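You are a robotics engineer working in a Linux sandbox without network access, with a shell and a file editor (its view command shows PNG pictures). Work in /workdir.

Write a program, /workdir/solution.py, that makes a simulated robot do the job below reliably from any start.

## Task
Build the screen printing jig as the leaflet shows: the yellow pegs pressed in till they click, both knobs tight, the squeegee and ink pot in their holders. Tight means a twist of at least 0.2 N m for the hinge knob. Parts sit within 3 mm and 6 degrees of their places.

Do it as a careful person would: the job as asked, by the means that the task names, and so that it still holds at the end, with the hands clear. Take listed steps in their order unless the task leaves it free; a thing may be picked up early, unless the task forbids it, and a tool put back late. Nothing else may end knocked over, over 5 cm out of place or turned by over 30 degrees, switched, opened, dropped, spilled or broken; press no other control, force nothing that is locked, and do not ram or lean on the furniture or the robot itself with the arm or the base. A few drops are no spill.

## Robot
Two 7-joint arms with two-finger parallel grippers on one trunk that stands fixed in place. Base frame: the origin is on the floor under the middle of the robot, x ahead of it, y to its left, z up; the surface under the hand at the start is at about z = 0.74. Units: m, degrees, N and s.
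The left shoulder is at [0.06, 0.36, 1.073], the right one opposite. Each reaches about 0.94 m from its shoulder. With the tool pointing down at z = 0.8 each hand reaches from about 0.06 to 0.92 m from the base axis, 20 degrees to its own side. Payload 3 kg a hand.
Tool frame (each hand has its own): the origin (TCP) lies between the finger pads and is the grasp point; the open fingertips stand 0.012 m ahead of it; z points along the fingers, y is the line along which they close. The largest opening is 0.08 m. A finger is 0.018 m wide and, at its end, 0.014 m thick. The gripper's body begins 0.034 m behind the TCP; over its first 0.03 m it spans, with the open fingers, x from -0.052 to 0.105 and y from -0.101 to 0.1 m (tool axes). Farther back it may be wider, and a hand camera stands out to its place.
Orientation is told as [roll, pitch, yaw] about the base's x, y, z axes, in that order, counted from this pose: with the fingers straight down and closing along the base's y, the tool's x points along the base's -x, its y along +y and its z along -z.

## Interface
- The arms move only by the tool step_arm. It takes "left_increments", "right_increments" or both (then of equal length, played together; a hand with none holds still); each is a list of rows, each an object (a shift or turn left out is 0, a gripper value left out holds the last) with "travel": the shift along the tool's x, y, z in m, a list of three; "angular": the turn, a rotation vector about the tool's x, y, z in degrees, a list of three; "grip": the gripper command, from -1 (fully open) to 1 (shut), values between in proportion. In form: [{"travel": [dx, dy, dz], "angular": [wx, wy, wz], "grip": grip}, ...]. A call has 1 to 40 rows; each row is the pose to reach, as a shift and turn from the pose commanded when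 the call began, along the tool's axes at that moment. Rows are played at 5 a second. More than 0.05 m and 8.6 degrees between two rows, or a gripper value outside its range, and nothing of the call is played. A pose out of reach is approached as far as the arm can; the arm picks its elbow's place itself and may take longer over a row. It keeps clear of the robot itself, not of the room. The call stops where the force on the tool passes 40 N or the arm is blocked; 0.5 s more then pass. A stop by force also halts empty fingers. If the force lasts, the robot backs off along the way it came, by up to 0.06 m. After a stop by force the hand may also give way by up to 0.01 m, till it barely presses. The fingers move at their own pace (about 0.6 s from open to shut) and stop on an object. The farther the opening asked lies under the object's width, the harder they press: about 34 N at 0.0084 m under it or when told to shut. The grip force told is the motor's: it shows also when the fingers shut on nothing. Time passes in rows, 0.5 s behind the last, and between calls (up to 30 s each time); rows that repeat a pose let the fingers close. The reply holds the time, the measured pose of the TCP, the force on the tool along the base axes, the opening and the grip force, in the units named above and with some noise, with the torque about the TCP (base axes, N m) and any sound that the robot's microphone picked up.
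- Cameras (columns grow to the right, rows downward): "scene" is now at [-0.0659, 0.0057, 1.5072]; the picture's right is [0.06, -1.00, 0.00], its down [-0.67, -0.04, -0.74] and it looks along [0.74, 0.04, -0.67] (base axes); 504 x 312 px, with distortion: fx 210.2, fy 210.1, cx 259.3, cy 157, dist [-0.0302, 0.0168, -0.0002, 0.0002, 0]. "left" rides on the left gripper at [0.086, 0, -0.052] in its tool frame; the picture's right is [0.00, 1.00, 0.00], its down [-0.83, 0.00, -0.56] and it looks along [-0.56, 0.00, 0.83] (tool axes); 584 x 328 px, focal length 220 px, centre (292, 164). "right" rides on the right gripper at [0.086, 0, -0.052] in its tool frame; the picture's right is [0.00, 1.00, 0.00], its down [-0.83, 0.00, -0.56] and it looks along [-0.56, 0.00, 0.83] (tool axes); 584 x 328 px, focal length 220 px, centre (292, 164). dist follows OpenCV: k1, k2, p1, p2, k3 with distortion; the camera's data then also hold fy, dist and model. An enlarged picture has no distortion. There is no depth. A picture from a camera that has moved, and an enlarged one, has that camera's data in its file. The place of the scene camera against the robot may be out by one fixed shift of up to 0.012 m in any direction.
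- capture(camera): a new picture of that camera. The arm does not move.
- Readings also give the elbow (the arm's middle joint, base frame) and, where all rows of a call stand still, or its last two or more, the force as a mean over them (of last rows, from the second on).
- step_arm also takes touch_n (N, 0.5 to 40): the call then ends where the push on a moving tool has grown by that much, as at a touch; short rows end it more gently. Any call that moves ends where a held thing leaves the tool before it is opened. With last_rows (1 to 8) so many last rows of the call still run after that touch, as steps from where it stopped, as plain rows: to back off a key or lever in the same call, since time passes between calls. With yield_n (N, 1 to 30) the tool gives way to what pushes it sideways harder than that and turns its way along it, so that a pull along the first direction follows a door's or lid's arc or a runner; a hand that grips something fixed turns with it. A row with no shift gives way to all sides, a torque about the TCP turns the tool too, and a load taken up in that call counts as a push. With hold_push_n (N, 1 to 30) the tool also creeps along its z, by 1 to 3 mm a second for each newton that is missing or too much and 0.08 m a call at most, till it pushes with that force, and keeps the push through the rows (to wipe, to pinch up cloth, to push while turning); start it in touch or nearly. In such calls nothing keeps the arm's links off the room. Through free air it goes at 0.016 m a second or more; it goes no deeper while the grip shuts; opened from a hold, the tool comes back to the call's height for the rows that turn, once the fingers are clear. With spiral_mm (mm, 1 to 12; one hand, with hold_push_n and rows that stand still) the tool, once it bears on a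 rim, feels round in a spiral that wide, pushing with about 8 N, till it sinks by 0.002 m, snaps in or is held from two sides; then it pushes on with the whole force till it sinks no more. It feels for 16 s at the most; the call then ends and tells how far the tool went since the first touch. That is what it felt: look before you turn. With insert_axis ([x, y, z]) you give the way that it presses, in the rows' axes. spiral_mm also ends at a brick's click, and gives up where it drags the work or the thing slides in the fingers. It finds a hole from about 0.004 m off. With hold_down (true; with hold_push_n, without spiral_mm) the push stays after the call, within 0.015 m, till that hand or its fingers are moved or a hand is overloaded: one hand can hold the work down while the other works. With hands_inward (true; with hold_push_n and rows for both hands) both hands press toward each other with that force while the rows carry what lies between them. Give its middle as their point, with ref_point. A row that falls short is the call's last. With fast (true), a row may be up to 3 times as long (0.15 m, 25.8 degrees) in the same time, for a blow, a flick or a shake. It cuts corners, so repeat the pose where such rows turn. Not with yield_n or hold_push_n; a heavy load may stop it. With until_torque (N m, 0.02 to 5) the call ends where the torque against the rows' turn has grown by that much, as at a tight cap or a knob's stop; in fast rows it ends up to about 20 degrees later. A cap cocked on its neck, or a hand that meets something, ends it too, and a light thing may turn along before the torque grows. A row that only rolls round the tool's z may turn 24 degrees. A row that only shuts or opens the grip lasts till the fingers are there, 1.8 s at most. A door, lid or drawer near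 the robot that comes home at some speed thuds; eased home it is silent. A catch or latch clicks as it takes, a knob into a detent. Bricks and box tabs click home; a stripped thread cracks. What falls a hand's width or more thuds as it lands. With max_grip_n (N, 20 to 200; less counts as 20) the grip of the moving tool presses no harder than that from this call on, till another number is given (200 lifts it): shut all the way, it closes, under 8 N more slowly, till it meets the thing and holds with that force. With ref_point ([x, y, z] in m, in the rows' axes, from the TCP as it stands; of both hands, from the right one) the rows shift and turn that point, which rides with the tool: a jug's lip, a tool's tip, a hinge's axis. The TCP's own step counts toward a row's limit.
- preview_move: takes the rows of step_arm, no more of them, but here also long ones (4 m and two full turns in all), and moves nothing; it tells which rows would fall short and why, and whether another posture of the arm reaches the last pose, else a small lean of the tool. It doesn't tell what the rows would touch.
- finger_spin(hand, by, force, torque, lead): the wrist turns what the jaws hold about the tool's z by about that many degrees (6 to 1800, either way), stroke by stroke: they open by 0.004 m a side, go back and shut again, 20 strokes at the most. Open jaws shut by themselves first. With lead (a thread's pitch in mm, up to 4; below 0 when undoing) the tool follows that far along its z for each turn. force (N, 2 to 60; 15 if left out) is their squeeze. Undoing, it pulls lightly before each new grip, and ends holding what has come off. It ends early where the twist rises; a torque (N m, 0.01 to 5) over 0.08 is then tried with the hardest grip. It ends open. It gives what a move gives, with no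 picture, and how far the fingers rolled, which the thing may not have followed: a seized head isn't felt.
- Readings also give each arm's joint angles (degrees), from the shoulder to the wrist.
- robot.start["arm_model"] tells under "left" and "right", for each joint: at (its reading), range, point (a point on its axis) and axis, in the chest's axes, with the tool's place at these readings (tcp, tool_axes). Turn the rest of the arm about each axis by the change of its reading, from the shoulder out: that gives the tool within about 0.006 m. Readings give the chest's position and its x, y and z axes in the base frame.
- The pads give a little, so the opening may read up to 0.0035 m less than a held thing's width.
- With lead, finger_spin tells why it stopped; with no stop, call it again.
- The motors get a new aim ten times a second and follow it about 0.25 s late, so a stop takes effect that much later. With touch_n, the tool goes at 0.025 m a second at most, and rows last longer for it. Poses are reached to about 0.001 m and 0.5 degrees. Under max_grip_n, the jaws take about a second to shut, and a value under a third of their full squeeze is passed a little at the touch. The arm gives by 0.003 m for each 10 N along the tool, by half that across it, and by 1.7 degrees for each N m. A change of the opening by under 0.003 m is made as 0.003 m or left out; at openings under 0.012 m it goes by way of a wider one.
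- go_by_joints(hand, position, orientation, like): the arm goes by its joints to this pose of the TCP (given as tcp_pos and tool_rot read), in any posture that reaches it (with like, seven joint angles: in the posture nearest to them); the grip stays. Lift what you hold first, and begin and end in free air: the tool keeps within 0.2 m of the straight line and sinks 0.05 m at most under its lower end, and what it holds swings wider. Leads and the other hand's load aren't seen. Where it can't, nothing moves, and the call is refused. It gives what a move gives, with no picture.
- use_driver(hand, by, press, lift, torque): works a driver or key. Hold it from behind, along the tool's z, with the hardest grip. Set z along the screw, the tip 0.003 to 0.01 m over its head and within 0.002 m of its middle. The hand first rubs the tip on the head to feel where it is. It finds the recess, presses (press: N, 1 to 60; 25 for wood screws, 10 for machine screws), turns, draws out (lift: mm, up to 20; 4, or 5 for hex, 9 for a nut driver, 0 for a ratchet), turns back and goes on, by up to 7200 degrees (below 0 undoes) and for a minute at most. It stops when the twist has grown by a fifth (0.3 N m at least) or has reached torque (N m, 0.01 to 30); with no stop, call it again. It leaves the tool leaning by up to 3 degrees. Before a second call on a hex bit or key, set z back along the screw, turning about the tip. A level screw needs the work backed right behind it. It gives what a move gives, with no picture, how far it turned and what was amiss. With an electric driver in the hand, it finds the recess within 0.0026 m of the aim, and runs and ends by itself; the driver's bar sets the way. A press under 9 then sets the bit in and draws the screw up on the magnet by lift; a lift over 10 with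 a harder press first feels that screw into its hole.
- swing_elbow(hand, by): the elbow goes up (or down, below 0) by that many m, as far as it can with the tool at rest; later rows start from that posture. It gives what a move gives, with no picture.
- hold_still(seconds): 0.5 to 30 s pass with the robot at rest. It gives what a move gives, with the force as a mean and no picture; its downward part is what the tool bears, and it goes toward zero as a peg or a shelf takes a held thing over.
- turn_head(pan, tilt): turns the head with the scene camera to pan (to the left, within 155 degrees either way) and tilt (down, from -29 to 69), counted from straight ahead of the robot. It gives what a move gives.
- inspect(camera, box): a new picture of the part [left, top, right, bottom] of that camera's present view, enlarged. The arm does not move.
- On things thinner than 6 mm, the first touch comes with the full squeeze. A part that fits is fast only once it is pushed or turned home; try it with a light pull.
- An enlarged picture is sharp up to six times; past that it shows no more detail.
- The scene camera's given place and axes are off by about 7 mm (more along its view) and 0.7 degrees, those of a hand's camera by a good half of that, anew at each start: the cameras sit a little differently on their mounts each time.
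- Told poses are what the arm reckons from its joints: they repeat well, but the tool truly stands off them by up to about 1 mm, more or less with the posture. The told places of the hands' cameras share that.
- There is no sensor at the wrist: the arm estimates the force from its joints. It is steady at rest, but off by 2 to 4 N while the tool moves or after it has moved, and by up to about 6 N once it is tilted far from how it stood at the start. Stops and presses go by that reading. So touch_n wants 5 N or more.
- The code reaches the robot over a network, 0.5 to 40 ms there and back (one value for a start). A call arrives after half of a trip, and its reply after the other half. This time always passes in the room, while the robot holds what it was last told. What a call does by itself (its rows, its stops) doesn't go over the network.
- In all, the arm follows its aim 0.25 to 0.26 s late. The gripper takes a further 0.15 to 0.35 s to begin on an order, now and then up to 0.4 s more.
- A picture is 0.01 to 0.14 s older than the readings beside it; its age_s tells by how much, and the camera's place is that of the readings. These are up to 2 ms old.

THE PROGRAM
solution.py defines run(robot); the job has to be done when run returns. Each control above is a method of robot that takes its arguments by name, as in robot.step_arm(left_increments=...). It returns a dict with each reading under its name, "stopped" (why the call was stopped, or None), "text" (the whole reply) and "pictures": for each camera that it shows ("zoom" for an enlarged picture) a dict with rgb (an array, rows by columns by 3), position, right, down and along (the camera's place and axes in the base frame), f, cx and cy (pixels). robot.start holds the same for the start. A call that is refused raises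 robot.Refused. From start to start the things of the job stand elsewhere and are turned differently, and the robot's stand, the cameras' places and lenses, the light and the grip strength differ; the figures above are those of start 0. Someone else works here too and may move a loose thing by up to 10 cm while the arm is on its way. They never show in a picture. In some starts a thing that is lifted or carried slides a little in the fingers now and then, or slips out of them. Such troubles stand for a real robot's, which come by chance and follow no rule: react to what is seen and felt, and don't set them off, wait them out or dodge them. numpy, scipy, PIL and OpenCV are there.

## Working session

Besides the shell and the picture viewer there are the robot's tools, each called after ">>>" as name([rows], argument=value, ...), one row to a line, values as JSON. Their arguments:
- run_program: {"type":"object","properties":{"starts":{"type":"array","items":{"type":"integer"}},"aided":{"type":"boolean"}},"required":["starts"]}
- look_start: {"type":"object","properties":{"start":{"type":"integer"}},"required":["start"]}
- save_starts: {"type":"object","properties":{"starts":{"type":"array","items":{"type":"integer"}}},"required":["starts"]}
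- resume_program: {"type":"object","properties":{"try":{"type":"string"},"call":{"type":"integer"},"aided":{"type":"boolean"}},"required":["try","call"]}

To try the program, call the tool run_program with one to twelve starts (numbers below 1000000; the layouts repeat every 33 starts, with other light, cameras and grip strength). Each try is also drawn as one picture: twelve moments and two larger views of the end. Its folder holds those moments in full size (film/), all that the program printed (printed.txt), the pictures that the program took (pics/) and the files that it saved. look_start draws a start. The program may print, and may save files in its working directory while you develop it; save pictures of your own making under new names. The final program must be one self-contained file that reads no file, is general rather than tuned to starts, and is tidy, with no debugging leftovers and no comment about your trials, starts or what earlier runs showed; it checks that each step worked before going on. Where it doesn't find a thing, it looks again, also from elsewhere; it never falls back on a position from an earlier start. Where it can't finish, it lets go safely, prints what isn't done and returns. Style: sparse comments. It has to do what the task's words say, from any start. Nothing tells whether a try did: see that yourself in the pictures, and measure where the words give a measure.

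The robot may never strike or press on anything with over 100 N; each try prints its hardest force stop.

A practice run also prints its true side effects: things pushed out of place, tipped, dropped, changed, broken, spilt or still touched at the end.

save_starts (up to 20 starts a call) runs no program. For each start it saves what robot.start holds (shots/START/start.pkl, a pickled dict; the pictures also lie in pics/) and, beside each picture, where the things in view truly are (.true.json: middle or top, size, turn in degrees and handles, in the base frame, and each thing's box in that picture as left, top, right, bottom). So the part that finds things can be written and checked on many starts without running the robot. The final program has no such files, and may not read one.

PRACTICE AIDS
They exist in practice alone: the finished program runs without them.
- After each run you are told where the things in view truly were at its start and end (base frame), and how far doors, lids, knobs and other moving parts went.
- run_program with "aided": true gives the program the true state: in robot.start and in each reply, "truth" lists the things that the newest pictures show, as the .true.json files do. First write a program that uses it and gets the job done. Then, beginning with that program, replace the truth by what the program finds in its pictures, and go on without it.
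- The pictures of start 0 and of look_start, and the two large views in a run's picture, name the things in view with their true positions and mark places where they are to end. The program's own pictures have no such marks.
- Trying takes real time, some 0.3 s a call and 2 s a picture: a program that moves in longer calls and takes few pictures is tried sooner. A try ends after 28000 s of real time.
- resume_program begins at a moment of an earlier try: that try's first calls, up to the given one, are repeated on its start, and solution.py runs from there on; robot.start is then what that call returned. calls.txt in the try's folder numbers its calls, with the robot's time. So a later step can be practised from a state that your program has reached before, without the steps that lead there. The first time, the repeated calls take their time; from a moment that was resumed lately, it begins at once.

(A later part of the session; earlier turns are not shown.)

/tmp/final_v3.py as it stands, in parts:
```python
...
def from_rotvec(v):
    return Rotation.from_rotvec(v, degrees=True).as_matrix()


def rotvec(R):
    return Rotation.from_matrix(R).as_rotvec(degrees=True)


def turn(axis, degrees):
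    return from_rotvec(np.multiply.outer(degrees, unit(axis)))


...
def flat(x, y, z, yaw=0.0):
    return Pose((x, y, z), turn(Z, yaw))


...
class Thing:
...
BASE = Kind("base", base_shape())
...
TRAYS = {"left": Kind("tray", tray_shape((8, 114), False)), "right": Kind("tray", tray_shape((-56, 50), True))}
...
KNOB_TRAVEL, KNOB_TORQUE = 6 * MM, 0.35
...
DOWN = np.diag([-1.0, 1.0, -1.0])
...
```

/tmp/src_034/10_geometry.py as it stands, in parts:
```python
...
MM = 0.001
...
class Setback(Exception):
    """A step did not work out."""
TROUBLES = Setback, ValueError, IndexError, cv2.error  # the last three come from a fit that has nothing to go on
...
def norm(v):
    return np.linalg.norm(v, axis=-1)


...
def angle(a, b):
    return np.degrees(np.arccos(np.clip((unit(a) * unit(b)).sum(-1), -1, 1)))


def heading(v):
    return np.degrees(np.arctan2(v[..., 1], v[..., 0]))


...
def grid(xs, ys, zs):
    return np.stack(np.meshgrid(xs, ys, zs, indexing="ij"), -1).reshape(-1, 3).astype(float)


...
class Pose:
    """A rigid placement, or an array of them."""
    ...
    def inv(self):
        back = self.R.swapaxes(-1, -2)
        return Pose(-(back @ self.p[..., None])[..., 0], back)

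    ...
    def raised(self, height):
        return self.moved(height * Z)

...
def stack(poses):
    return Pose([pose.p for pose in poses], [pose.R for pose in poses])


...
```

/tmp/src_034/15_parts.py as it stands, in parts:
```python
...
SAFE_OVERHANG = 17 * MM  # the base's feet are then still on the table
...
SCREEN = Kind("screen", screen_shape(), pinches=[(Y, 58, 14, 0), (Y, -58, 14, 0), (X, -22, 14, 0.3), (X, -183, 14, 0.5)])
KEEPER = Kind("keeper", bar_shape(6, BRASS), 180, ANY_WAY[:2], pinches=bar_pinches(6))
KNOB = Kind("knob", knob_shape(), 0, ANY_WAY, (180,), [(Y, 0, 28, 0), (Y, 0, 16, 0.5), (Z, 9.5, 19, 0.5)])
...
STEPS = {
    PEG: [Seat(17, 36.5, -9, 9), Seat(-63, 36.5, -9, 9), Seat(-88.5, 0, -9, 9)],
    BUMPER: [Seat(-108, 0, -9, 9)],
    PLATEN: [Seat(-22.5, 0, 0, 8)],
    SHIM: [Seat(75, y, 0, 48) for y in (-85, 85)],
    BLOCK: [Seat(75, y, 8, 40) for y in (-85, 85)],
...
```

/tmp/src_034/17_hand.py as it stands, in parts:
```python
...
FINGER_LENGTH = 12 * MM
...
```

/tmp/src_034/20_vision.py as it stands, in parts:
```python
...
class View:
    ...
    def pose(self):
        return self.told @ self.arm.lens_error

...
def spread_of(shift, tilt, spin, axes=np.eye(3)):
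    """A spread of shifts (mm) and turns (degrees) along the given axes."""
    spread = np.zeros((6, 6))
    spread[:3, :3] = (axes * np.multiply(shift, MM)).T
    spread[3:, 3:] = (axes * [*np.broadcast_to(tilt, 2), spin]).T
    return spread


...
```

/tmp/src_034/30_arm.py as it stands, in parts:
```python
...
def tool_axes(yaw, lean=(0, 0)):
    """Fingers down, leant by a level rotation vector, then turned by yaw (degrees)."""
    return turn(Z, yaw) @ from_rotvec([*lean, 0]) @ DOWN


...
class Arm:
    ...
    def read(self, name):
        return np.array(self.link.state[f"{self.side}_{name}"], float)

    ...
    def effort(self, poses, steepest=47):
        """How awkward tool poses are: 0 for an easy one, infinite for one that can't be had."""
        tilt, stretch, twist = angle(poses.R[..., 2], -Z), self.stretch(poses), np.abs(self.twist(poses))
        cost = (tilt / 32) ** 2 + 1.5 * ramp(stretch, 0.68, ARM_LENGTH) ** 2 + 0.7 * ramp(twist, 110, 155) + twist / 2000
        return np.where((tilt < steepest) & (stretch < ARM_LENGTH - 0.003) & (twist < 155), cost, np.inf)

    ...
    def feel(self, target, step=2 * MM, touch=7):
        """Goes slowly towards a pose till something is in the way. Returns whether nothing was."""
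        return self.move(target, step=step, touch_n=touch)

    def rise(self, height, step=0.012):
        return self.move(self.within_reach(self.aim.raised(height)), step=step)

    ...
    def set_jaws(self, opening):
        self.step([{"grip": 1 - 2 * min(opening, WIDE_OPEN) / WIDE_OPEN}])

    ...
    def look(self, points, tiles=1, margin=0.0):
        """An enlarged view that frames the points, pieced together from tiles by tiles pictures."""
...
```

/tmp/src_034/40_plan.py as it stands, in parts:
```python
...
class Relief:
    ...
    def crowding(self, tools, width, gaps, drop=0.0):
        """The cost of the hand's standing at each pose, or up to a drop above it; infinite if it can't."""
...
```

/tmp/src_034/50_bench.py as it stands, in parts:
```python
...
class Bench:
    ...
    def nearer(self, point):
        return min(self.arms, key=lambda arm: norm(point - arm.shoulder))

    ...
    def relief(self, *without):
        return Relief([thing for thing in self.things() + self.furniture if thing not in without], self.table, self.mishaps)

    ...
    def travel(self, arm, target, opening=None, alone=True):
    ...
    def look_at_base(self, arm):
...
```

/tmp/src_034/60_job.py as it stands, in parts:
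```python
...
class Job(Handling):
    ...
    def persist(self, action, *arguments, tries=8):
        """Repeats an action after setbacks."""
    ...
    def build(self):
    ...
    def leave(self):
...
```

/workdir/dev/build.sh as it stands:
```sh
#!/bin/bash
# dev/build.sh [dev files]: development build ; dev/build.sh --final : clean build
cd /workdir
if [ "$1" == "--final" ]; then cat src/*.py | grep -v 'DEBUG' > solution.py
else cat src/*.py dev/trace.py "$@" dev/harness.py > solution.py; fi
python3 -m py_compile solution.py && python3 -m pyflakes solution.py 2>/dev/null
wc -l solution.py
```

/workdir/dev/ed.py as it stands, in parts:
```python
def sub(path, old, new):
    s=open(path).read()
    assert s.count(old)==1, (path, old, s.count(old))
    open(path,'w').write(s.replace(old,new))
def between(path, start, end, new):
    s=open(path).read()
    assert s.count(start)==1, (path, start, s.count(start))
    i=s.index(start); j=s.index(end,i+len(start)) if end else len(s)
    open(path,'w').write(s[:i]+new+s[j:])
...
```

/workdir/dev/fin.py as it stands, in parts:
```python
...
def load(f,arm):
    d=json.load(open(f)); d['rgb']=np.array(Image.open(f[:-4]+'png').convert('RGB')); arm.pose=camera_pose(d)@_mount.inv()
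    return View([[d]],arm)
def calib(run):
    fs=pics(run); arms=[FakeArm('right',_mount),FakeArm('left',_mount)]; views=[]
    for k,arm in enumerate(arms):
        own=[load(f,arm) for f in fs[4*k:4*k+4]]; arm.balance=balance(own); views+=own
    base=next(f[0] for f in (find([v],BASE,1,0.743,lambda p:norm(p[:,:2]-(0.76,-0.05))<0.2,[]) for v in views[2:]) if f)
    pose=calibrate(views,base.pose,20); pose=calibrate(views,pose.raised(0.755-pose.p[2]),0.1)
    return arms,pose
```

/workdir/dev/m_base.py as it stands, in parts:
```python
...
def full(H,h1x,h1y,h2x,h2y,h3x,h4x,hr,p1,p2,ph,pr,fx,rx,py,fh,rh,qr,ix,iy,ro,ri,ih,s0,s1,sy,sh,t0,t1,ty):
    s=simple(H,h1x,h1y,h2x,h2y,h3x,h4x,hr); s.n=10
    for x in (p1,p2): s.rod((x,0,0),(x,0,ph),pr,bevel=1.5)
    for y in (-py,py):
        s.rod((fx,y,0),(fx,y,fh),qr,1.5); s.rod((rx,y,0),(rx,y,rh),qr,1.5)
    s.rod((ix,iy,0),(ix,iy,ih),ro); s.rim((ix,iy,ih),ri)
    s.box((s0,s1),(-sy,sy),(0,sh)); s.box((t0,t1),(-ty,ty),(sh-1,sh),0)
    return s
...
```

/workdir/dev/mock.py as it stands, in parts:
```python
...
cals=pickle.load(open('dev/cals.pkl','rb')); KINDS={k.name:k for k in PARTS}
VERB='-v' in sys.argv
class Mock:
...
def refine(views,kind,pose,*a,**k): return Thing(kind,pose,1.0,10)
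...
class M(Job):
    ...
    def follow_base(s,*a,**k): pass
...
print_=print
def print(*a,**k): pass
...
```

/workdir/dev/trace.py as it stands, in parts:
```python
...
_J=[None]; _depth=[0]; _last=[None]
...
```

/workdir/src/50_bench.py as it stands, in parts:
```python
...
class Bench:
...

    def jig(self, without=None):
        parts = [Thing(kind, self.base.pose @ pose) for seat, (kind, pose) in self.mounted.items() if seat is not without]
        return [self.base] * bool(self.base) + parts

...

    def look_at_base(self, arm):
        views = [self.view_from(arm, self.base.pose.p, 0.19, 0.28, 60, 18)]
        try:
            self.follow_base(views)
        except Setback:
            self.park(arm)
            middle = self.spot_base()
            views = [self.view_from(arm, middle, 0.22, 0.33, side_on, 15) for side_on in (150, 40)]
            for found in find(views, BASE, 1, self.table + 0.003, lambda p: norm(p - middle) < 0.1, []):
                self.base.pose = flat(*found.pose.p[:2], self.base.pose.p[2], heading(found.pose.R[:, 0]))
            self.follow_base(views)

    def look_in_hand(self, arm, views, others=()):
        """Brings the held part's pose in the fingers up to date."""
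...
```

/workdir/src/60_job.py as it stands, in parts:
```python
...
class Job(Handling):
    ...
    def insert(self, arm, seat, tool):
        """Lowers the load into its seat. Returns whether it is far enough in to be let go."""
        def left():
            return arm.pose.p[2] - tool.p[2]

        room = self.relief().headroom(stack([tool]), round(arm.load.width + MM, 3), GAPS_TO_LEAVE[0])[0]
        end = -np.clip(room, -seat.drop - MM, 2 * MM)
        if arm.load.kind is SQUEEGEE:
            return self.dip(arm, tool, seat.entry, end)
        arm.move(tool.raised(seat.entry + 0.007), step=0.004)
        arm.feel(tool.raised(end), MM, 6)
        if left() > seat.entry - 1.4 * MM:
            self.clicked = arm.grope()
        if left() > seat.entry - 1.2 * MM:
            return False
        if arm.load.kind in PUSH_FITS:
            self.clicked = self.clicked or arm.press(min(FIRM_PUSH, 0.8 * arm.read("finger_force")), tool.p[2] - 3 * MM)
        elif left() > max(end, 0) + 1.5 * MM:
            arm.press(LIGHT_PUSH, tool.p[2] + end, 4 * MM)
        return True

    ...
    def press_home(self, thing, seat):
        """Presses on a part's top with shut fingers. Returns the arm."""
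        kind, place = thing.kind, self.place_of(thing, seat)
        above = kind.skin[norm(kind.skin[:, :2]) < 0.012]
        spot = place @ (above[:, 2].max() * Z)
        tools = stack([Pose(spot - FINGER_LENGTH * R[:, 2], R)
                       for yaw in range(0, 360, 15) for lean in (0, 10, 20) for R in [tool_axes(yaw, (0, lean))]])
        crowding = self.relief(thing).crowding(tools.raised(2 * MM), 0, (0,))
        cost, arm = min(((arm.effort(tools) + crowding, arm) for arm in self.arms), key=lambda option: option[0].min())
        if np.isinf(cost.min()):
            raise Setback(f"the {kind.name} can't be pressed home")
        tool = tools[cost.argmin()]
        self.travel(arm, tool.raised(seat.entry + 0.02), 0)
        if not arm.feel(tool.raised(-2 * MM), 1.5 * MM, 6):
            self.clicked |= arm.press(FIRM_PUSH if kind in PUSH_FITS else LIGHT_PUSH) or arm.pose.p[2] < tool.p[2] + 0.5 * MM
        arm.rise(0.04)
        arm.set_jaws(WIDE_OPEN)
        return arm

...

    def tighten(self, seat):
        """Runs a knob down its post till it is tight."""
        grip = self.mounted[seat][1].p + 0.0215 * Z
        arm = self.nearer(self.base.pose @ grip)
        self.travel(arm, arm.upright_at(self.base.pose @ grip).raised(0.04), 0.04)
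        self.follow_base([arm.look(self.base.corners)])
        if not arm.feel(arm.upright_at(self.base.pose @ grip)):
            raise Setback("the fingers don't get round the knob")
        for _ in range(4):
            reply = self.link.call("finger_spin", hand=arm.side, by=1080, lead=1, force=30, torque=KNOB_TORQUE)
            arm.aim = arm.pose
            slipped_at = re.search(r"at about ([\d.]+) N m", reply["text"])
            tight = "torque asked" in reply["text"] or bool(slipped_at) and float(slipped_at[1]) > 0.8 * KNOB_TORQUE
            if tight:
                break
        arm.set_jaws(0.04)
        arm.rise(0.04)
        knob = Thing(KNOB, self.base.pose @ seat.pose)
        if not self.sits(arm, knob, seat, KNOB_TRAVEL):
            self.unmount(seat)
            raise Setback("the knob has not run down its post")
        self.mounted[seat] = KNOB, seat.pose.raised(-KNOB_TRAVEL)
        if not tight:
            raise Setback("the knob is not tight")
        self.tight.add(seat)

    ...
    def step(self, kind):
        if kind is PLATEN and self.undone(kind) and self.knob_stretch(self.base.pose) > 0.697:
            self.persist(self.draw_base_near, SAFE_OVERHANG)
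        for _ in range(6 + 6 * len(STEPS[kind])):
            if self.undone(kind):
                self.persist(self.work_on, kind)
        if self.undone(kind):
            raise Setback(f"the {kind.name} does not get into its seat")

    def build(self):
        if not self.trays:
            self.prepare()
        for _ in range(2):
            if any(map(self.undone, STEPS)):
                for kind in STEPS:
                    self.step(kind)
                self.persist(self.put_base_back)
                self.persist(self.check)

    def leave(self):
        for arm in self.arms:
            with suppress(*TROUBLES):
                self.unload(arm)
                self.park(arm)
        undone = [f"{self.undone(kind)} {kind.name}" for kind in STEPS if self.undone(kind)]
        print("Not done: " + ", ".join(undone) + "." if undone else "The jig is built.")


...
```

```bash
cd /workdir; cat dev/ed.py; echo ----; cat dev/t_res.py; echo ----; cat dev/trace.py; echo ----; cat dev/harness.py; echo ----; cat src/17_hand.py; sed -n 1,110p src/10_geometry.py
```

```text
def sub(path, old, new):
    s=open(path).read()
    assert s.count(old)==1, (path, old, s.count(old))
    open(path,'w').write(s.replace(old,new))
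def between(path, start, end, new):
    s=open(path).read()
    assert s.count(start)==1, (path, start, s.count(start))
    i=s.index(start); j=s.index(end,i+len(start)) if end else len(s)
    open(path,'w').write(s[:i]+new+s[j:])
G,P,H,V,A,L,B,J=['src/'+f+'.py' for f in '10_geometry 15_parts 17_hand 20_vision 30_arm 40_plan 50_bench 60_job'.split()]
----

def run(robot):
    t=robot.start['text']; print('\n'.join(l for l in t.split('\n') if not re.match('left_|chest|head|right_(elbow|joint)|right joints',l)))
    r=robot.capture(camera='scene'); print([(x['name'],x['centre'],x['yaw']) for x in r.get('truth',[]) if 'jig base' in x['name'] or 'board' in x['name']])
----


# ---- dev tracing
import os as _os, pickle as _pk, time as _time, resource as _res
cv2.setNumThreads(1)
_ev=open('ev.txt','w'); _os.makedirs('ov',exist_ok=True); _os.makedirs('st',exist_ok=True)
_J=[None]; _depth=[0]; _last=[None]
_NAMES={'screen bumper':BUMPER,'register peg':PEG,'hinge shim':SHIM,'keeper plate':KEEPER,'hinge block':BLOCK,'tag platen':PLATEN,'hinge knob':KNOB,'sealed ink pot':POT,'tag screen':SCREEN,'tag squeegee':SQUEEGEE,'printing jig base':BASE}
def _n(): return _J[0].link.robot.n if _J[0] else 0
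def EV(*x):
    t=_J[0].link.state['time_s'] if _J[0] else 0
    print(f'{_n()} t{t:.0f}'+' '*_depth[0],*x,file=_ev,flush=True); LOG('##',*x)
def _v(v,k=1,d=1): return '['+' '.join(f'{x*k:.{d}f}' for x in v)+']'
def _err(t):
    T=_J[0].link.robot.truth if _J[0] else None
    c=[x for x in (T or []) if _NAMES.get(x['name']) is t.kind]
    if not c: return ''
    m=t.middle
    if t.kind is BASE: m=t.pose.p+(0,0,0.016)
    e=min([(m-x['centre']) for x in c],key=norm)
    return ' e'+_v(e,1000) if norm(e)<0.03 else ''
def _d(x):
    if isinstance(x,Arm): return x.side[0].upper()
    if isinstance(x,Kind): return x.name
    if isinstance(x,Thing): return f'{x.kind.name}{_v(x.middle,1000)} y{heading(x.pose.R[:,0 if x.pose.R[2,2]>.7 or x.kind.period else 2]):.1f} t{angle(x.pose.R[:,2],Z):.1f} s{x.score:.2f}'+_err(x)
    if isinstance(x,Seat): return 'seat'+_v(x.pose.p,1000,0)
    if isinstance(x,Plan):
        if not x.route: return 'NOPLAN'
        T=x.place@x.grasp
        return f'{_d(x.arm)} {x.route} c{x.cost:.1f} w{x.width*1000:.0f} tilt{angle(T.R[:,2],-Z):.0f} at{_v(x.grasp.p,1000,0)} z{_v(x.grasp.R[:,2])}'
    if isinstance(x,Pose): return f'{_v(x.p,1000)} yaw{tool_yaw(x.R):.0f} tilt{angle(x.R[:,2],-Z):.0f}'
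    if isinstance(x,View): return ''
    if isinstance(x,(list,tuple)): return ' '.join(_d(y) for y in x)
    if isinstance(x,np.ndarray): return _v(x,1000,0) if x.ndim==1 else ''
    if isinstance(x,float): return f'{x:.3f}'
    return '' if x is None else str(x)[:60]
def _overlay(name,views,things,crop=None):
    ims=[]
    for v in views:
        s=1.5 if v.size[0]<700 else 0.8
        im=cv2.resize(v.rgb,None,fx=s,fy=s,interpolation=cv2.INTER_CUBIC)
        for t in things:
            S=Sighting(v,t.kind,t.pose)
            for q in v.project(t.pose@S.points): cv2.circle(im,(int((q[0]+.5)*s*16-8),int((q[1]+.5)*s*16-8)),12,(255,0,255),-1,cv2.LINE_AA,4)
        ims.append(im)
    w=max(i.shape[1] for i in ims)
    cv2.imwrite(f'ov/{_n():04d}_{name}.jpg',np.vstack([np.pad(i,((0,0),(0,w-i.shape[1]),(0,0))) for i in ims])[...,::-1],[cv2.IMWRITE_JPEG_QUALITY,85])
_refine=refine
def refine(views,*a,**k):
    t=_refine(views,*a,**k); _last[0]=(views,t); return t
def _wrap(cls,name,after=None,quiet=False):
    f=getattr(cls,name,None)
    if f is None: return
    def g(self,*a,**k):
        if isinstance(self,Bench): _J[0]=self
        if not quiet: EV('>',name,_d(self) if isinstance(self,Arm) else '',_d(a))
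        _depth[0]+=1; t0=_time.process_time()
        try: r=f(self,*a,**k)
        except TROUBLES as e:
            _depth[0]-=1
            if not getattr(e,'seen',0):
                e.seen=1; LOG(_tb.format_exc()*(not isinstance(e,Setback))); EV('!',name,e,_d(_last[0][1]) if _last[0] else '')
                if _last[0]: _overlay('fail_'+name,_last[0][0],[_last[0][1]])
            raise
        finally: pass
        _depth[0]-=1; dt=_time.process_time()-t0
        note=after(self,a,r) if after else None
        if note is not None or quiet: EV('=',name,note if note is not None else _d(r),f'cpu{dt:.0f}'*(dt>3))
        return r
    setattr(cls,name,g)
def _fit(tag):
    def h(self,a,r):
        views,t=_last[0]; _overlay(tag,views,[t]); return _d(t)
    return h
def _hand(self,a,r):
    L=a[0].load; r=rate(a[1],L.kind,a[0].held.pose,*a[2:])
    if r.score: _overlay('hand',a[1],[r])
    return (_d(r) if r.score else 'hidden')+' in '+_v(L.pose.p,1000)+_v(rotvec(L.pose.R))
def _base(self,a,r):
    t=rate(a[0],BASE,self.base.pose,self.jig()[1:]+self.loose+list(*a[1:])); _overlay('base',a[0],[t]); return _d(t)
def _stock(self,a,r): return '\n      '+'\n      '.join(_d(t) for t in self.loose if self.side_of(t)==a[0].side)
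def _exam(self,a,r):
    if r: _overlay('exam',_last[0][0],[r])
    return _d(r)
def _cal(self,a,r): return _d(self.base)+' '+' '.join(_v(x.lens_error.p,1000)+_v(rotvec(x.lens_error.R),1,2) for x in self.arms)
def _ret(self,a,r): return _d(r)
_ALL={k:v for k,v in globals().items() if isinstance(v,Kind)}; _ALL.update({'T'+k:v for k,v in TRAYS.items()})
_ALL.update({f'S{k.name}{i}':s for k,ss in STEPS.items() for i,s in enumerate(ss)})
class _P(_pk.Pickler):
    def persistent_id(s,o):
        if isinstance(o,Link): return 'LINK'
        if isinstance(o,(Kind,Seat)): return next(k for k,v in _ALL.items() if v is o)
    def reducer_override(s,o):
        return NotImplemented
def _plain(o):
    if isinstance(o,Link): return ('@','LINK')
    if isinstance(o,(Kind,Seat)): return ('@',next(k for k,v in _ALL.items() if v is o))
    if isinstance(o,(Pose,Thing,Load,Arm)): return ('#',type(o).__name__,{k:_plain(v) for k,v in o.__dict__.items()})
    if isinstance(o,dict): return ('D',[(_plain(k),_plain(v)) for k,v in o.items()])
    if isinstance(o,(list,tuple,set)): return ('L',type(o).__name__,[_plain(v) for v in o])
    return ('=',o)
def _rich(o,link):
    if o[0]=='@': return link if o[1]=='LINK' else _ALL[o[1]]
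    if o[0]=='#':
        x=object.__new__(globals()[o[1]]); x.__dict__.update({k:_rich(v,link) for k,v in o[2].items()}); return x
    if o[0]=='D': return {_rich(k,link):_rich(v,link) for k,v in o[1]}
    if o[0]=='L': return {'list':list,'tuple':tuple,'set':set}[o[1]](_rich(v,link) for v in o[2])
    return o[1]
def _snap(job):
    _pk.dump((_plain(job.__dict__),{k:v for k,v in job.link.state.items() if k not in('pictures','truth')}),open(f'st/{_n()}.pkl','wb'))
def _restore(robot,path):
    job=object.__new__(Job); link=Link(robot); d,state=_pk.load(open(path,'rb')); link.state={**state,**link.state}
    job.__dict__.update(_rich(d,link)); _J[0]=job; robot.n=int(_os.path.basename(path)[:-4]); return job
def _snapping(name):
    f=getattr(Job,name,None)
    if f is None: return
    def g(self,*a,**k):
        _J[0]=self; _snap(self); EV('SNAP',name,_d(a),f'mem{_res.getrusage(0).ru_maxrss//1024}'); return f(self,*a,**k)
    setattr(Job,name,g)
for _name,_after,_q in (('find_base',_cal,0),('feel_base',_ret,1),('stock_up',_stock,0),('examine',_exam,1),('search',None,0),('follow_base',_base,1),
        ('look_in_hand',_hand,1),('pick',None,0),('grip',lambda s,a,r:f'w{a[0].width*1000:.1f} '+_d(_last[0][1]),1),('hand_over',None,0),('set_down',None,0),('line_up',_ret,1),
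        ('insert',lambda s,a,r:f'{r} off'+_v(a[0].pose.p-a[2].p,1000),1),('sits',lambda s,a,r:f'{r} '+_fit('sits')(s,a,r),1),('recover',None,0),('make_room',None,0),('drag',None,0),('push',None,0),('put_aside',None,0),('tighten',None,0),('meeting',_ret,1),
        ('draw_base_near',None,0),('put_base_back',None,0),('press_home',None,0),('check',None,0)):
    _wrap(Job,_name,_after,_q)
_wrap(Arm,'press',lambda s,a,r:_d(a)+' '+_d(r),1)
_wrap(Arm,'grope',lambda s,a,r:_d(r),1)
for _name in ('work_on','draw_base_near','put_base_back'): _snapping(_name)
_wrap(Job,'prepare',None,0)
----


# ---- dev harness
import time as _time, re as _re, traceback as _tb
np.set_printoptions(precision=2,suppress=True,linewidth=200)
_log=open('log.txt','w')
def LOG(*x): print(*x,file=_log,flush=True)
def _short(t):
    for a,b in (('the force on the tool changed by as much as was asked','TOUCH'),("; the commanded pose now lies on the row's line, as far along as the tool got",'~line'),('; the commanded pose is now the measured one','~meas'),(' (right hand)',''),(' (left hand)',''),('tool went since the first touch','went'),('it sank and bears again, or is held from two sides','SANK')): t=t.replace(a,b)
    return t
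class Spy:
    def __init__(s,robot): s._r=robot; s.start=robot.start; s.Refused=robot.Refused; s.n=0; s.truth=robot.start.get('truth')
    def __getattr__(s,name):
        f=getattr(s._r,name)
        def g(**a):
            t0=_time.time()
            try: r=f(**a)
            except s.Refused as e:
                LOG('  REFUSED',name,e); raise
            s.n+=1; dt=_time.time()-t0
            if r.get('truth'): s.truth=r['truth']
            if name=='preview_move':
                LOG(f'  [{s.n}] preview',r['text'][:150].replace('\n',' ')); return r
            if name in('inspect','capture'):
                LOG(f'  [{s.n}] {name} {a.get("camera")} ({dt:.1f})'); return r
            sides=[k[:-11] for k in a if k.endswith('_increments')] or [a.get('hand','right')]
            opt={k:v for k,v in a.items() if not k.endswith('_increments') and k not in('insert_axis','like','orientation','position','hand')}
            extra=[l for l in r['text'].split('\n') if not _re.match(r'(time_s|left_|right_|chest|head|left joints|right joints|\w+ joints)',l)]
            for side in sides:
                rows=a.get(side+'_increments',[])
                LOG(f'  [{s.n}] t{r["time_s"]:.0f}({dt:.1f}) {side[0]} {name[:6]}{len(rows)}',opt or '',np.array(r[side+'_tcp_pos'])*1000,np.array(r[side+'_tool_rot']),'F',np.array(r[side+'_ft_force']),'T',np.array(r[side+'_torque']),'w%.1f'%(r[side+'_grip_width']*1000),'g%.0f'%r[side+'_finger_force'],'q'+','.join('%.0f'%q for q in r[side+'_joint angles']),_short(' | '.join(extra)))
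            return r
        return g
_run=run
def run(robot):
    t=_time.time()
    try: _run(Spy(robot))
    except Exception:
        LOG(_tb.format_exc()); print(_tb.format_exc().strip().split("\n")[-1][:200])
    LOG('real time',_time.time()-t)
----


# ---------------------------------------------------------------- the hand (tool frame, mm)

WIDE_OPEN = 0.08
FINGER_LENGTH = 12 * MM
PAD_MIDDLE, PAD_HALF = 3.3 * MM, 8.5 * MM


@lru_cache(maxsize=64)
def fingers(width, gap=0.0):
    """The room that the fingers sweep between a width and a gap more on each side."""
    shape = Shape(99)
    for side in (-1, 1):
        for inner, outer, zs in ((0, 14.5, (-5.5, 12)), (2, 20, (-14, -5.5)), (2, 26, (-35, -14))):
            shape.box((-9, 9), side * (width / MM / 2 + np.array([inner, outer + gap / MM])), zs, weight=0)
    return Kind("fingers", shape)


def body_shape():
    shape = Shape(99).box((-20, 20), (-101, 101), (-48, -34.5)).box((-30, 30), (-101, 101), (-100, -48))
    shape.box((-52, -30), (-16, 16), (-82, -45)).box((30, 74), (-25, 25), (-90, -58))
    for xs, z in (((74, 97), -49), ((97, 106), -54), ((106, 115), -64)):
        shape.box(xs, (-25, 25), (-90, z))
    return shape


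BODY = Kind("hand", body_shape())
BODY_POINTS = BODY.shape.skin(10 * MM)
BODY_POINTS = np.vstack([BODY_POINTS[BODY_POINTS[:, 2] > -0.085], *(circle(0.05) - z * Z for z in (0.12, 0.16, 0.2, 0.24))])


@lru_cache(maxsize=64)
def finger_points(width, gap):
    """Points on the fingers, those of the tips first."""
    points = fingers(width, gap).shape.skin(4.6 * MM)
    points = points[points[:, 2] > -0.024]
    return points[np.argsort(-points[:, 2])]
"""Builds the screen printing jig with two arms and their hand cameras."""

import re
from contextlib import suppress
from functools import cached_property, lru_cache, partial
from itertools import islice

import cv2
import numpy as np
from scipy.spatial.transform import Rotation

MM = 0.001
X, Y, Z = np.eye(3)


class Setback(Exception):
    """A step did not work out."""


TROUBLES = Setback, ValueError, IndexError, cv2.error  # the last three come from a fit that has nothing to go on


# ---------------------------------------------------------------- geometry

def norm(v):
    return np.linalg.norm(v, axis=-1)


def unit(v):
    v = np.asarray(v, float)
    return v / np.maximum(norm(v), 1e-12)[..., None]


def from_rotvec(v):
    return Rotation.from_rotvec(v, degrees=True).as_matrix()


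def rotvec(R):
    return Rotation.from_matrix(R).as_rotvec(degrees=True)


def turn(axis, degrees):
    return from_rotvec(np.multiply.outer(degrees, unit(axis)))


def angle(a, b):
    return np.degrees(np.arccos(np.clip((unit(a) * unit(b)).sum(-1), -1, 1)))


def heading(v):
    return np.degrees(np.arctan2(v[..., 1], v[..., 0]))


def wrap(degrees, period=360):
    return (degrees + period / 2) % period - period / 2


def align(a, b):
    """The least rotation that takes direction a to direction b."""
    axis = np.cross(a, b)
    if norm(axis) < 1e-9:
        axis = np.cross(a, X if abs(unit(a)[0]) < 0.9 else Y)
    return turn(axis, angle(a, b))


def circle(radius, count=12):
    return turn(Z, np.arange(count) * 360 / count) @ X * radius


def grid(xs, ys, zs):
    return np.stack(np.meshgrid(xs, ys, zs, indexing="ij"), -1).reshape(-1, 3).astype(float)


def lattice(low, high, pitch):
    """Points from one corner of a box to the other, at most the pitch apart."""
    return grid(*[np.linspace(a, b, int(np.ceil((b - a) / pitch - 1e-6)) + 1) for a, b in zip(low, high)])


def ramp(x, zero, one):
    return np.clip((x - zero) / (one - zero), 0, 1)


def beyond(v, limit):
    """The part of a vector that exceeds a length."""
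    return unit(v) * max(norm(v) - limit, 0)


class Pose:
    """A rigid placement, or an array of them."""

    def __init__(self, p=(0, 0, 0), R=np.eye(3)):
        self.p, self.R = np.asarray(p, float), np.asarray(R, float)

    def __matmul__(self, other):
        if isinstance(other, Pose):
            return Pose(self.p + (self.R @ other.p[..., None])[..., 0], self.R @ other.R)
        return np.asarray(other, float) @ self.R.swapaxes(-1, -2) + (self.p[:, None] if self.p.ndim > 1 else self.p)

    def __getitem__(self, index):
        return Pose(self.p[index], self.R[index])

    def __len__(self):
        return len(self.p)

    def inv(self):
        back = self.R.swapaxes(-1, -2)
        return Pose(-(back @ self.p[..., None])[..., 0], back)

    def moved(self, shift):
        return Pose(self.p + shift, self.R)
```

```bash
cd /workdir; cat > /tmp/e.py <<'EOF'
exec(open('dev/ed.py').read())
sub(B,'''    def look_at_base(self, arm):
        views =''','''    def look_at_base(self, arm):
        """Brings the base's pose up to date from above. Returns the views."""
        views =''')
sub(B,'''heading(found.pose.R[:, 0]))
            self.follow_base(views)
''','''heading(found.pose.R[:, 0]))
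            self.follow_base(views)
        return views
''')
sub(B,'''    def jig(self, without=None):''','''    def easiest(self, tools, crowding, complaint):
        """The arm and the index of the tool pose that cost least."""
        cost, arm = min(((arm.effort(tools) + crowding, arm) for arm in self.arms), key=lambda option: option[0].min())
        if np.isinf(cost.min()):
            raise Setback(complaint)
        return arm, cost.argmin()

    def jig(self, without=None):''')
sub(J,'''        cost, arm = min(((arm.effort(tools) + crowding, arm) for arm in self.arms), key=lambda option: option[0].min())
        if np.isinf(cost.min()):
            raise Setback(f"the {kind.name} can't be pressed home")
        tool = tools[cost.argmin()]
''','''        arm, index = self.easiest(tools, crowding, f"the {kind.name} can't be pressed home")
        tool = tools[index]
''')
sub(J,'''        end = -np.clip(room, -seat.drop - MM, 2 * MM)
''','''        spare = MM if arm.load.kind is KEEPER else 0  # a finger that rests on the screen would drag it as it opens
        end = -np.clip(room - spare, -seat.drop - MM, 2 * MM)
''')
sub(J,'''    def tighten(self, seat):''','''    def screen_error(self, seat):
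        """How far a new look shows the screen's middle from its place."""
        views = self.look_at_base(self.nearer(self.base.pose.p))
        place = self.base.pose @ seat.pose
        seen = refine(views, SCREEN, place, spread_of((3, 3, 0.3), 0.3, 1), self.jig(seat))
        if seen.score < 0.4:
            raise Setback("the screen is not seen in its hinge")
        return norm(seen.middle - place @ SCREEN.middle)

    def centre_screen(self):
        """The hinge has play. Fingers that shut where a side of the frame belongs draw the screen back there."""
        seat, opening = STEPS[SCREEN][0], 0.028
        if self.screen_error(seat) < 1.3 * MM:
            return
        grasps = seat.pose @ stack([Pose(spot * MM - FINGER_LENGTH * R[:, 2], R) for spot in grid((-90, -75, -105), (-58, 58), 8)
                                    for yaw in (0, 180) for lean in range(-20, 21, 10) for R in [tool_axes(yaw, (0, lean))]])
        tools = self.base.pose @ grasps
        arm, index = self.easiest(tools, self.relief().crowding(tools, opening, (0,)), "the screen's frame is out of reach")
        self.travel(arm, tools[index].raised(0.04), opening)
        self.follow_base([arm.look(self.base.corners)])
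        if arm.feel(self.base.pose @ grasps[index]):
            arm.set_jaws(0)
            arm.set_jaws(opening)
        arm.rise(0.04)
        if self.screen_error(seat) > 2 * MM:
            raise Setback("the screen is off centre")

    def tighten(self, seat):''')
sub(J,'''            self.persist(self.draw_base_near, SAFE_OVERHANG)
''','''            self.persist(self.draw_base_near, SAFE_OVERHANG)
        if kind is KNOB and self.undone(kind):
            with suppress(*TROUBLES):
                self.persist(self.centre_screen, tries=2)
''')
sub(J,'''                self.persist(self.check)
''','''                self.persist(self.check)
        self.persist(self.centre_screen, tries=3)
''')
between(J,'''        undone = [f"{self.undone(kind)} {kind.name}" for kind in STEPS if self.undone(kind)]''',None,'''

def run(robot):
    job, undone = Job(robot), []
    try:
        job.build()
    except TROUBLES as trouble:
        undone.append(str(trouble))
    job.leave()
    undone += [f"{job.undone(kind)} {kind.name} to mount" for kind in STEPS if job.undone(kind)]
    print("Not done: " + "; ".join(undone) + "." if undone else "The jig is built.")
''')
EOF
python3 /tmp/e.py && diff -r /tmp/src_034 src; 
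cat > /tmp/m2.py <<'EOF'
exec(open('dev/mock.py').read().split("if __name__")[0])
class M2(M):
    errs=None
    def screen_error(s,seat):
        s.look_at_base(s.nearer(s.base.pose.p)); s.k=getattr(s,'k',0)+1
        return 0.0025 if s.k%2 else 0.0
    def easiest(s,tools,c,complaint):
        arm,i=super().easiest(tools,c,complaint); T=s.base.pose.inv()@tools[i]
        if 'frame' in complaint: s.line+=f' CENTRE:{arm.side[0]}{np.round(T.p*1000)}t{angle(T.R[:,2],-Z):.0f}c{(arm.effort(tools)+c)[i]:.1f}'; s.link.robot.obj[arm.side]=0.013
        return arm,i
for st in [int(a) for a in sys.argv[1:] if a!='-v']:
    r=Mock(); j=M2(r); r.job=j; j.c=cals[st]; j.found=pickle.load(open(f'dev/found{st}.pkl','rb')); t0=time.time()
    try: j.build()
    except Exception as e: j.line+=' FAILED '+(str(e) if isinstance(e,Setback) and not VERB else traceback.format_exc()[-900:])
    print_(st,f'{r.t:.0f}s',' '.join(w for w in re.findall(r'CENTRE:.*?c[\d.]+|FAILED.*|!.{30}',j.line,re.S)),r.notes or '',flush=True)
EOF
(timeout 560 python3 /tmp/m2.py 0 1 2 3 4 5 6 > /tmp/o1 2>&1 & timeout 560 python3 /tmp/m2.py 7 8 9 10 11 12 13 > /tmp/o2 2>&1; wait); cat /tmp/o1 /tmp/o2
```

```text
diff -r /tmp/src_034/50_bench.py src/50_bench.py
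28a29,35
>     def easiest(self, tools, crowding, complaint):
>         """The arm and the index of the tool pose that cost least."""
>         cost, arm = min(((arm.effort(tools) + crowding, arm) for arm in self.arms), key=lambda option: option[0].min())
>         if np.isinf(cost.min()):
>             raise Setback(complaint)
>         return arm, cost.argmin()
> 
272a280
>         """Brings the base's pose up to date from above. Returns the views."""
282a291
>         return views
diff -r /tmp/src_034/60_job.py src/60_job.py
314c314,315
<         end = -np.clip(room, -seat.drop - MM, 2 * MM)
---
>         spare = MM if arm.load.kind is KEEPER else 0  # a finger that rests on the screen would drag it as it opens
>         end = -np.clip(room - spare, -seat.drop - MM, 2 * MM)
387,390c388,389
<         cost, arm = min(((arm.effort(tools) + crowding, arm) for arm in self.arms), key=lambda option: option[0].min())
<         if np.isinf(cost.min()):
<             raise Setback(f"the {kind.name} can't be pressed home")
<         tool = tools[cost.argmin()]
---
>         arm, index = self.easiest(tools, crowding, f"the {kind.name} can't be pressed home")
>         tool = tools[index]
595a595,621
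>     def screen_error(self, seat):
>         """How far a new look shows the screen's middle from its place."""
>         views = self.look_at_base(self.nearer(self.base.pose.p))
>         place = self.base.pose @ seat.pose
>         seen = refine(views, SCREEN, place, spread_of((3, 3, 0.3), 0.3, 1), self.jig(seat))
>         if seen.score < 0.4:
>             raise Setback("the screen is not seen in its hinge")
>         return norm(seen.middle - place @ SCREEN.middle)
> 
>     def centre_screen(self):
>         """The hinge has play. Fingers that shut where a side of the frame belongs draw the screen back there."""
>         seat, opening = STEPS[SCREEN][0], 0.028
>         if self.screen_error(seat) < 1.3 * MM:
>             return
>         grasps = seat.pose @ stack([Pose(spot * MM - FINGER_LENGTH * R[:, 2], R) for spot in grid((-90, -75, -105), (-58, 58), 8)
>                                     for yaw in (0, 180) for lean in range(-20, 21, 10) for R in [tool_axes(yaw, (0, lean))]])
>         tools = self.base.pose @ grasps
>         arm, index = self.easiest(tools, self.relief().crowding(tools, opening, (0,)), "the screen's frame is out of reach")
>         self.travel(arm, tools[index].raised(0.04), opening)
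>         self.follow_base([arm.look(self.base.corners)])
>         if arm.feel(self.base.pose @ grasps[index]):
>             arm.set_jaws(0)
>             arm.set_jaws(opening)
>         arm.rise(0.04)
>         if self.screen_error(seat) > 2 * MM:
>             raise Setback("the screen is off centre")
> 
658a685,687
>         if kind is KNOB and self.undone(kind):
>             with suppress(*TROUBLES):
>                 self.persist(self.centre_screen, tries=2)
673a703
>         self.persist(self.centre_screen, tries=3)
680,681d709
<         undone = [f"{self.undone(kind)} {kind.name}" for kind in STEPS if self.undone(kind)]
<         print("Not done: " + ", ".join(undone) + "." if undone else "The jig is built.")
685c713
<     job = Job(robot)
---
>     job, undone = Job(robot), []
689c717
<         print(f"Stopped: {trouble}.")
---
>         undone.append(str(trouble))
690a719,720
>     undone += [f"{job.undone(kind)} {kind.name} to mount" for kind in STEPS if job.undone(kind)]
>     print("Not done: " + "; ".join(undone) + "." if undone else "The jig is built.")
0 1060s CENTRE:l[ 0. 58. 36.]t0c0.0 CENTRE:l[ 0. 58. 36.]t0c0.0 ['r load hits tray@pick<work_on', 'l load hits leaflet@pick<work_on']
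1 1091s CENTRE:r[  0. -58.  36.]t0c0.0 CENTRE:r[  0. -58.  36.]t0c0.0 ['r load hits tray@pick<work_on']
2 991s CENTRE:l[ 0. 58. 36.]t0c0.0 CENTRE:l[ 0. 58. 36.]t0c0.0 ['r load hits tray@pick<work_on']
3 1136s CENTRE:r[  0. -58.  36.]t0c0.0 CENTRE:r[  0. -58.  36.]t0c0.0 ['r load hits leaflet@pick<work_on']
4 1108s CENTRE:r[ -0. -58.  36.]t0c0.0 CENTRE:r[  0. -58.  36.]t0c0.0 ['r load hits tray@pick<work_on']
5 1110s CENTRE:r[  0. -58.  36.]t0c0.0 CENTRE:r[  0. -58.  36.]t0c0.0 ['r load hits tray@pick<work_on']
6 1009s CENTRE:r[ 0. 58. 36.]t0c0.0 CENTRE:r[-0. 58. 36.]t0c0.0 ['r load hits tray@pick<work_on']
7 1097s CENTRE:r[  0. -58.  36.]t0c0.0 CENTRE:r[  0. -58.  36.]t0c0.0 
8 1068s CENTRE:r[  0. -58.  36.]t0c0.0 CENTRE:r[  0. -58.  36.]t0c0.0 ['r load hits tray@pick<work_on']
9 1072s CENTRE:r[  0. -58.  36.]t0c0.0 CENTRE:r[  0. -58.  36.]t0c0.0 
10 1092s CENTRE:r[ -0. -58.  36.]t0c0.0 CENTRE:r[ -0. -58.  36.]t0c0.0 
11 1070s CENTRE:r[  0. -58.  36.]t0c0.0 CENTRE:r[  0. -58.  36.]t0c0.0 ['r load hits tray@pick<work_on']
12 1106s CENTRE:l[ 0. 58. 36.]t0c0.0 CENTRE:l[ 0. 58. 36.]t0c0.0 ['r load hits tray@pick<work_on']
13 1060s CENTRE:r[  0. -58.  36.]t0c0.0 CENTRE:r[ -0. -58.  36.]t0c0.0 
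```

```bash
cd /workdir; cat > /tmp/a.py <<'EOF'
exec(open('dev/fin.py').read())
arms,home=calib('038_start63')
print([(np.round(a.lens_error.p,5).tolist(),np.round(rotvec(a.lens_error.R),3).tolist(),np.round(a.balance,3).tolist()) for a in arms])
EOF
CAL=$(python3 /tmp/a.py); echo $CAL
cat > dev/t_centre.py <<EOF

def run(robot):
    robot.start=dict(robot.start); robot.start['pictures']={s:robot.capture(camera=s)['pictures'][s] for s in ('left','right')}
    job=Job(robot); _J[0]=job
    for arm,(p,r,b) in zip(job.arms,$CAL):
        arm.lens_error,arm.balance=Pose(p,from_rotvec(r)),np.array(b)
    job.base=Thing(BASE,flat(.775,-.046,.755,2.2)); job.home=job.base.pose
    job.trays={s:Thing(TRAYS[s],flat(.79,-.05+.295*k,.7483)) for s,k in (('left',1),('right',-1))}
    job.mounted={s:(k,s.pose.raised(-KNOB_TRAVEL*(k is KNOB))) for k,ss in STEPS.items() for s in ss}
    seat=STEPS[SCREEN][0]
    def tell(tag):
        e=job.screen_error(seat); T={x['name']:x for x in robot.truth or []}
        s,b=T.get('tag screen'),T.get('printing jig base')
        print(tag,f'seen {e*1000:.2f}','true',np.round((np.array(s['centre'])-b['centre'])@turn(Z,b['yaw']+90)*1000,1) if s and b else None,s and s['yaw'],b and (b['centre'],b['yaw']))
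    def nudge(dy):
        arm=job.arms[0]; tool=job.base.pose@Pose((0,-0.058+dy,0.036),DOWN)
        job.travel(arm,tool.raised(0.04),0.03); arm.feel(tool); arm.set_jaws(0); arm.set_jaws(0.03); arm.rise(0.04)
    tell('as left'); job.centre_screen(); tell('centred')
    nudge(0.0025); tell('nudged left'); job.centre_screen(); tell('centred')
    nudge(-0.0025); tell('nudged right')
    job.arms[0].effort=lambda poses,steepest=47:np.full(len(poses),9.0)
    job.centre_screen(); tell('centred by the left arm')
    del job.arms[0].effort
    job.leave()
EOF
dev/build.sh dev/t_centre.py
```

```text
[([-0.0051, 0.00387, 0.00035], [-0.647, -0.07, 0.022], [0.9929999709129333, 0.9879999756813049, 1.0190000534057617]), ([0.00278, 0.00187, -0.00361], [-0.301, 0.022, -0.266], [1.0299999713897705, 0.9900000095367432, 0.9800000190734863])]
2640 solution.py
```

>>> resume_program(try="038_start63", call=724, aided=true)

```text
start 63: the program ran to its end; ended at 1649 s after 59 calls; force stops 0; side effects: none; picture: runs/039_start63/film.png
truly, at the start (base frame, m): printing jig base middle [0.782, -0.05, 0.771], turned -90.0 degrees; screen bumper middle [0.821, -0.338, 0.761], turned 63.0 degrees; tag platen middle [0.877, -0.44, 0.755], turned -90.0 degrees; hinge shim middle [0.791, 0.36, 0.752], turned 155.0 degrees; hinge block middle [0.677, 0.307, 0.759], turned -90.0 degrees; keeper plate middle [0.698, 0.375, 0.758], turned 42.0 degrees; hinge shim middle [0.7, -0.373, 0.752], turned -55.0 degrees; hinge block middle [0.789, -0.472, 0.759], turned -3.0 degrees; keeper plate middle [0.677, -0.295, 0.759], turned -90.0 degrees; tag screen middle [0.828, 0.177, 0.756], turned -88.0 degrees; tag squeegee middle [0.905, -0.347, 0.775], turned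 37.0 degrees; sealed ink pot middle [0.677, 0.135, 0.77], turned -90.0 degrees; register peg middle [0.715, -0.211, 0.755], turned 67.0 degrees; register peg middle [0.823, -0.266, 0.755], turned -82.0 degrees; register peg middle [0.772, -0.335, 0.763], turned -90.0 degrees; hinge knob middle [0.672, 0.207, 0.757], turned 61.0 degrees
truly, at the end (base frame, m): printing jig base middle [0.775, -0.046, 0.771], turned -88.0 degrees; screen bumper middle [0.667, -0.051, 0.759], turned 34.0 degrees; hinge shim middle [0.846, 0.041, 0.759], turned 92.0 degrees; hinge block middle [0.847, 0.042, 0.774], turned -88.0 degrees; keeper plate middle [0.846, 0.042, 0.788], turned -88.0 degrees; hinge shim middle [0.854, -0.129, 0.759], turned 92.0 degrees; hinge block middle [0.854, -0.129, 0.774], turned -88.0 degrees; keeper plate middle [0.853, -0.128, 0.788], turned -88.0 degrees; tag screen middle [0.758, -0.047, 0.78], turned -88.0 degrees; tag squeegee middle [0.88, -0.042, 0.784], turned 92.0 degrees; sealed ink pot middle [0.698, -0.14, 0.777], turned -106.0 degrees; hinge knob middle [0.869, 0.042, 0.8], turned 61.0 degrees; hinge knob middle [0.876, -0.128, 0.8], turned -106.0 degrees; small yellow t-shirt middle [0.747, 0.558, 0.775], its own corners (two of the hem, then the upper outer ends) [[0.669, 0.551, 0.745], [0.741, 0.561, 0.745], [0.798, 0.457, 0.745], [0.693, 0.633, 0.745]], the middle of its top edge [0.832, 0.533, 0.749], 21% lying open
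as left seen 2.46 true [-16.1  -3.4   9. ] -87.0 ([0.775, -0.046, 0.771], -88.0)
centred seen 0.38 true [-16.   -0.4   9. ] -87.0 ([0.775, -0.046, 0.771], -88.0)
nudged left seen 1.79 true [-16.    1.6   9. ] -88.0 ([0.775, -0.046, 0.771], -88.0)
centred seen 0.65 true [-16.   -0.4   9. ] -88.0 ([0.775, -0.046, 0.771], -88.0)
nudged right seen 2.23 true [-16.1  -3.4   9. ] -87.0 ([0.775, -0.046, 0.771], -88.0)
centred by the left arm seen 0.46 true [-17.   -0.4   9. ] -88.0 ([0.775, -0.046, 0.771], -88.0)
```

```bash
cd /workdir; dev/build.sh --final; cp solution.py /tmp/final_v4.py; rm -rf /tmp/src_040; cp -r src /tmp/src_040; grep -nE "open\(|pickle|truth|import " solution.py; awk 'length>140' solution.py | wc -l; tail -45 solution.py
```

```text
2448 solution.py
3:import re
4:from contextlib import suppress
5:from functools import cached_property, lru_cache, partial
6:from itertools import islice
8:import cv2
9:import numpy as np
10:from scipy.spatial.transform import Rotation
0
                return self.tighten(seat)
        return self.mount_one(kind)

    def undone(self, kind):
        return sum(seat not in (self.tight if kind is KNOB else self.mounted) for seat in STEPS[kind])

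    def step(self, kind):
        if kind is PLATEN and self.undone(kind) and self.knob_stretch(self.base.pose) > 0.697:
            self.persist(self.draw_base_near, SAFE_OVERHANG)
        if kind is KNOB and self.undone(kind):
            with suppress(*TROUBLES):
                self.persist(self.centre_screen, tries=2)
        for _ in range(6 + 6 * len(STEPS[kind])):
            if self.undone(kind):
                self.persist(self.work_on, kind)
        if self.undone(kind):
            raise Setback(f"the {kind.name} does not get into its seat")

    def build(self):
        if not self.trays:
            self.prepare()
        for _ in range(2):
            if any(map(self.undone, STEPS)):
                for kind in STEPS:
                    self.step(kind)
                self.persist(self.put_base_back)
                self.persist(self.check)
        self.persist(self.centre_screen, tries=3)

    def leave(self):
        for arm in self.arms:
            with suppress(*TROUBLES):
                self.unload(arm)
                self.park(arm)


def run(robot):
    job, undone = Job(robot), []
    try:
        job.build()
    except TROUBLES as trouble:
        undone.append(str(trouble))
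    job.leave()
    undone += [f"{job.undone(kind)} {kind.name} to mount" for kind in STEPS if job.undone(kind)]
    print("Not done: " + "; ".join(undone) + "." if undone else "The jig is built.")
```

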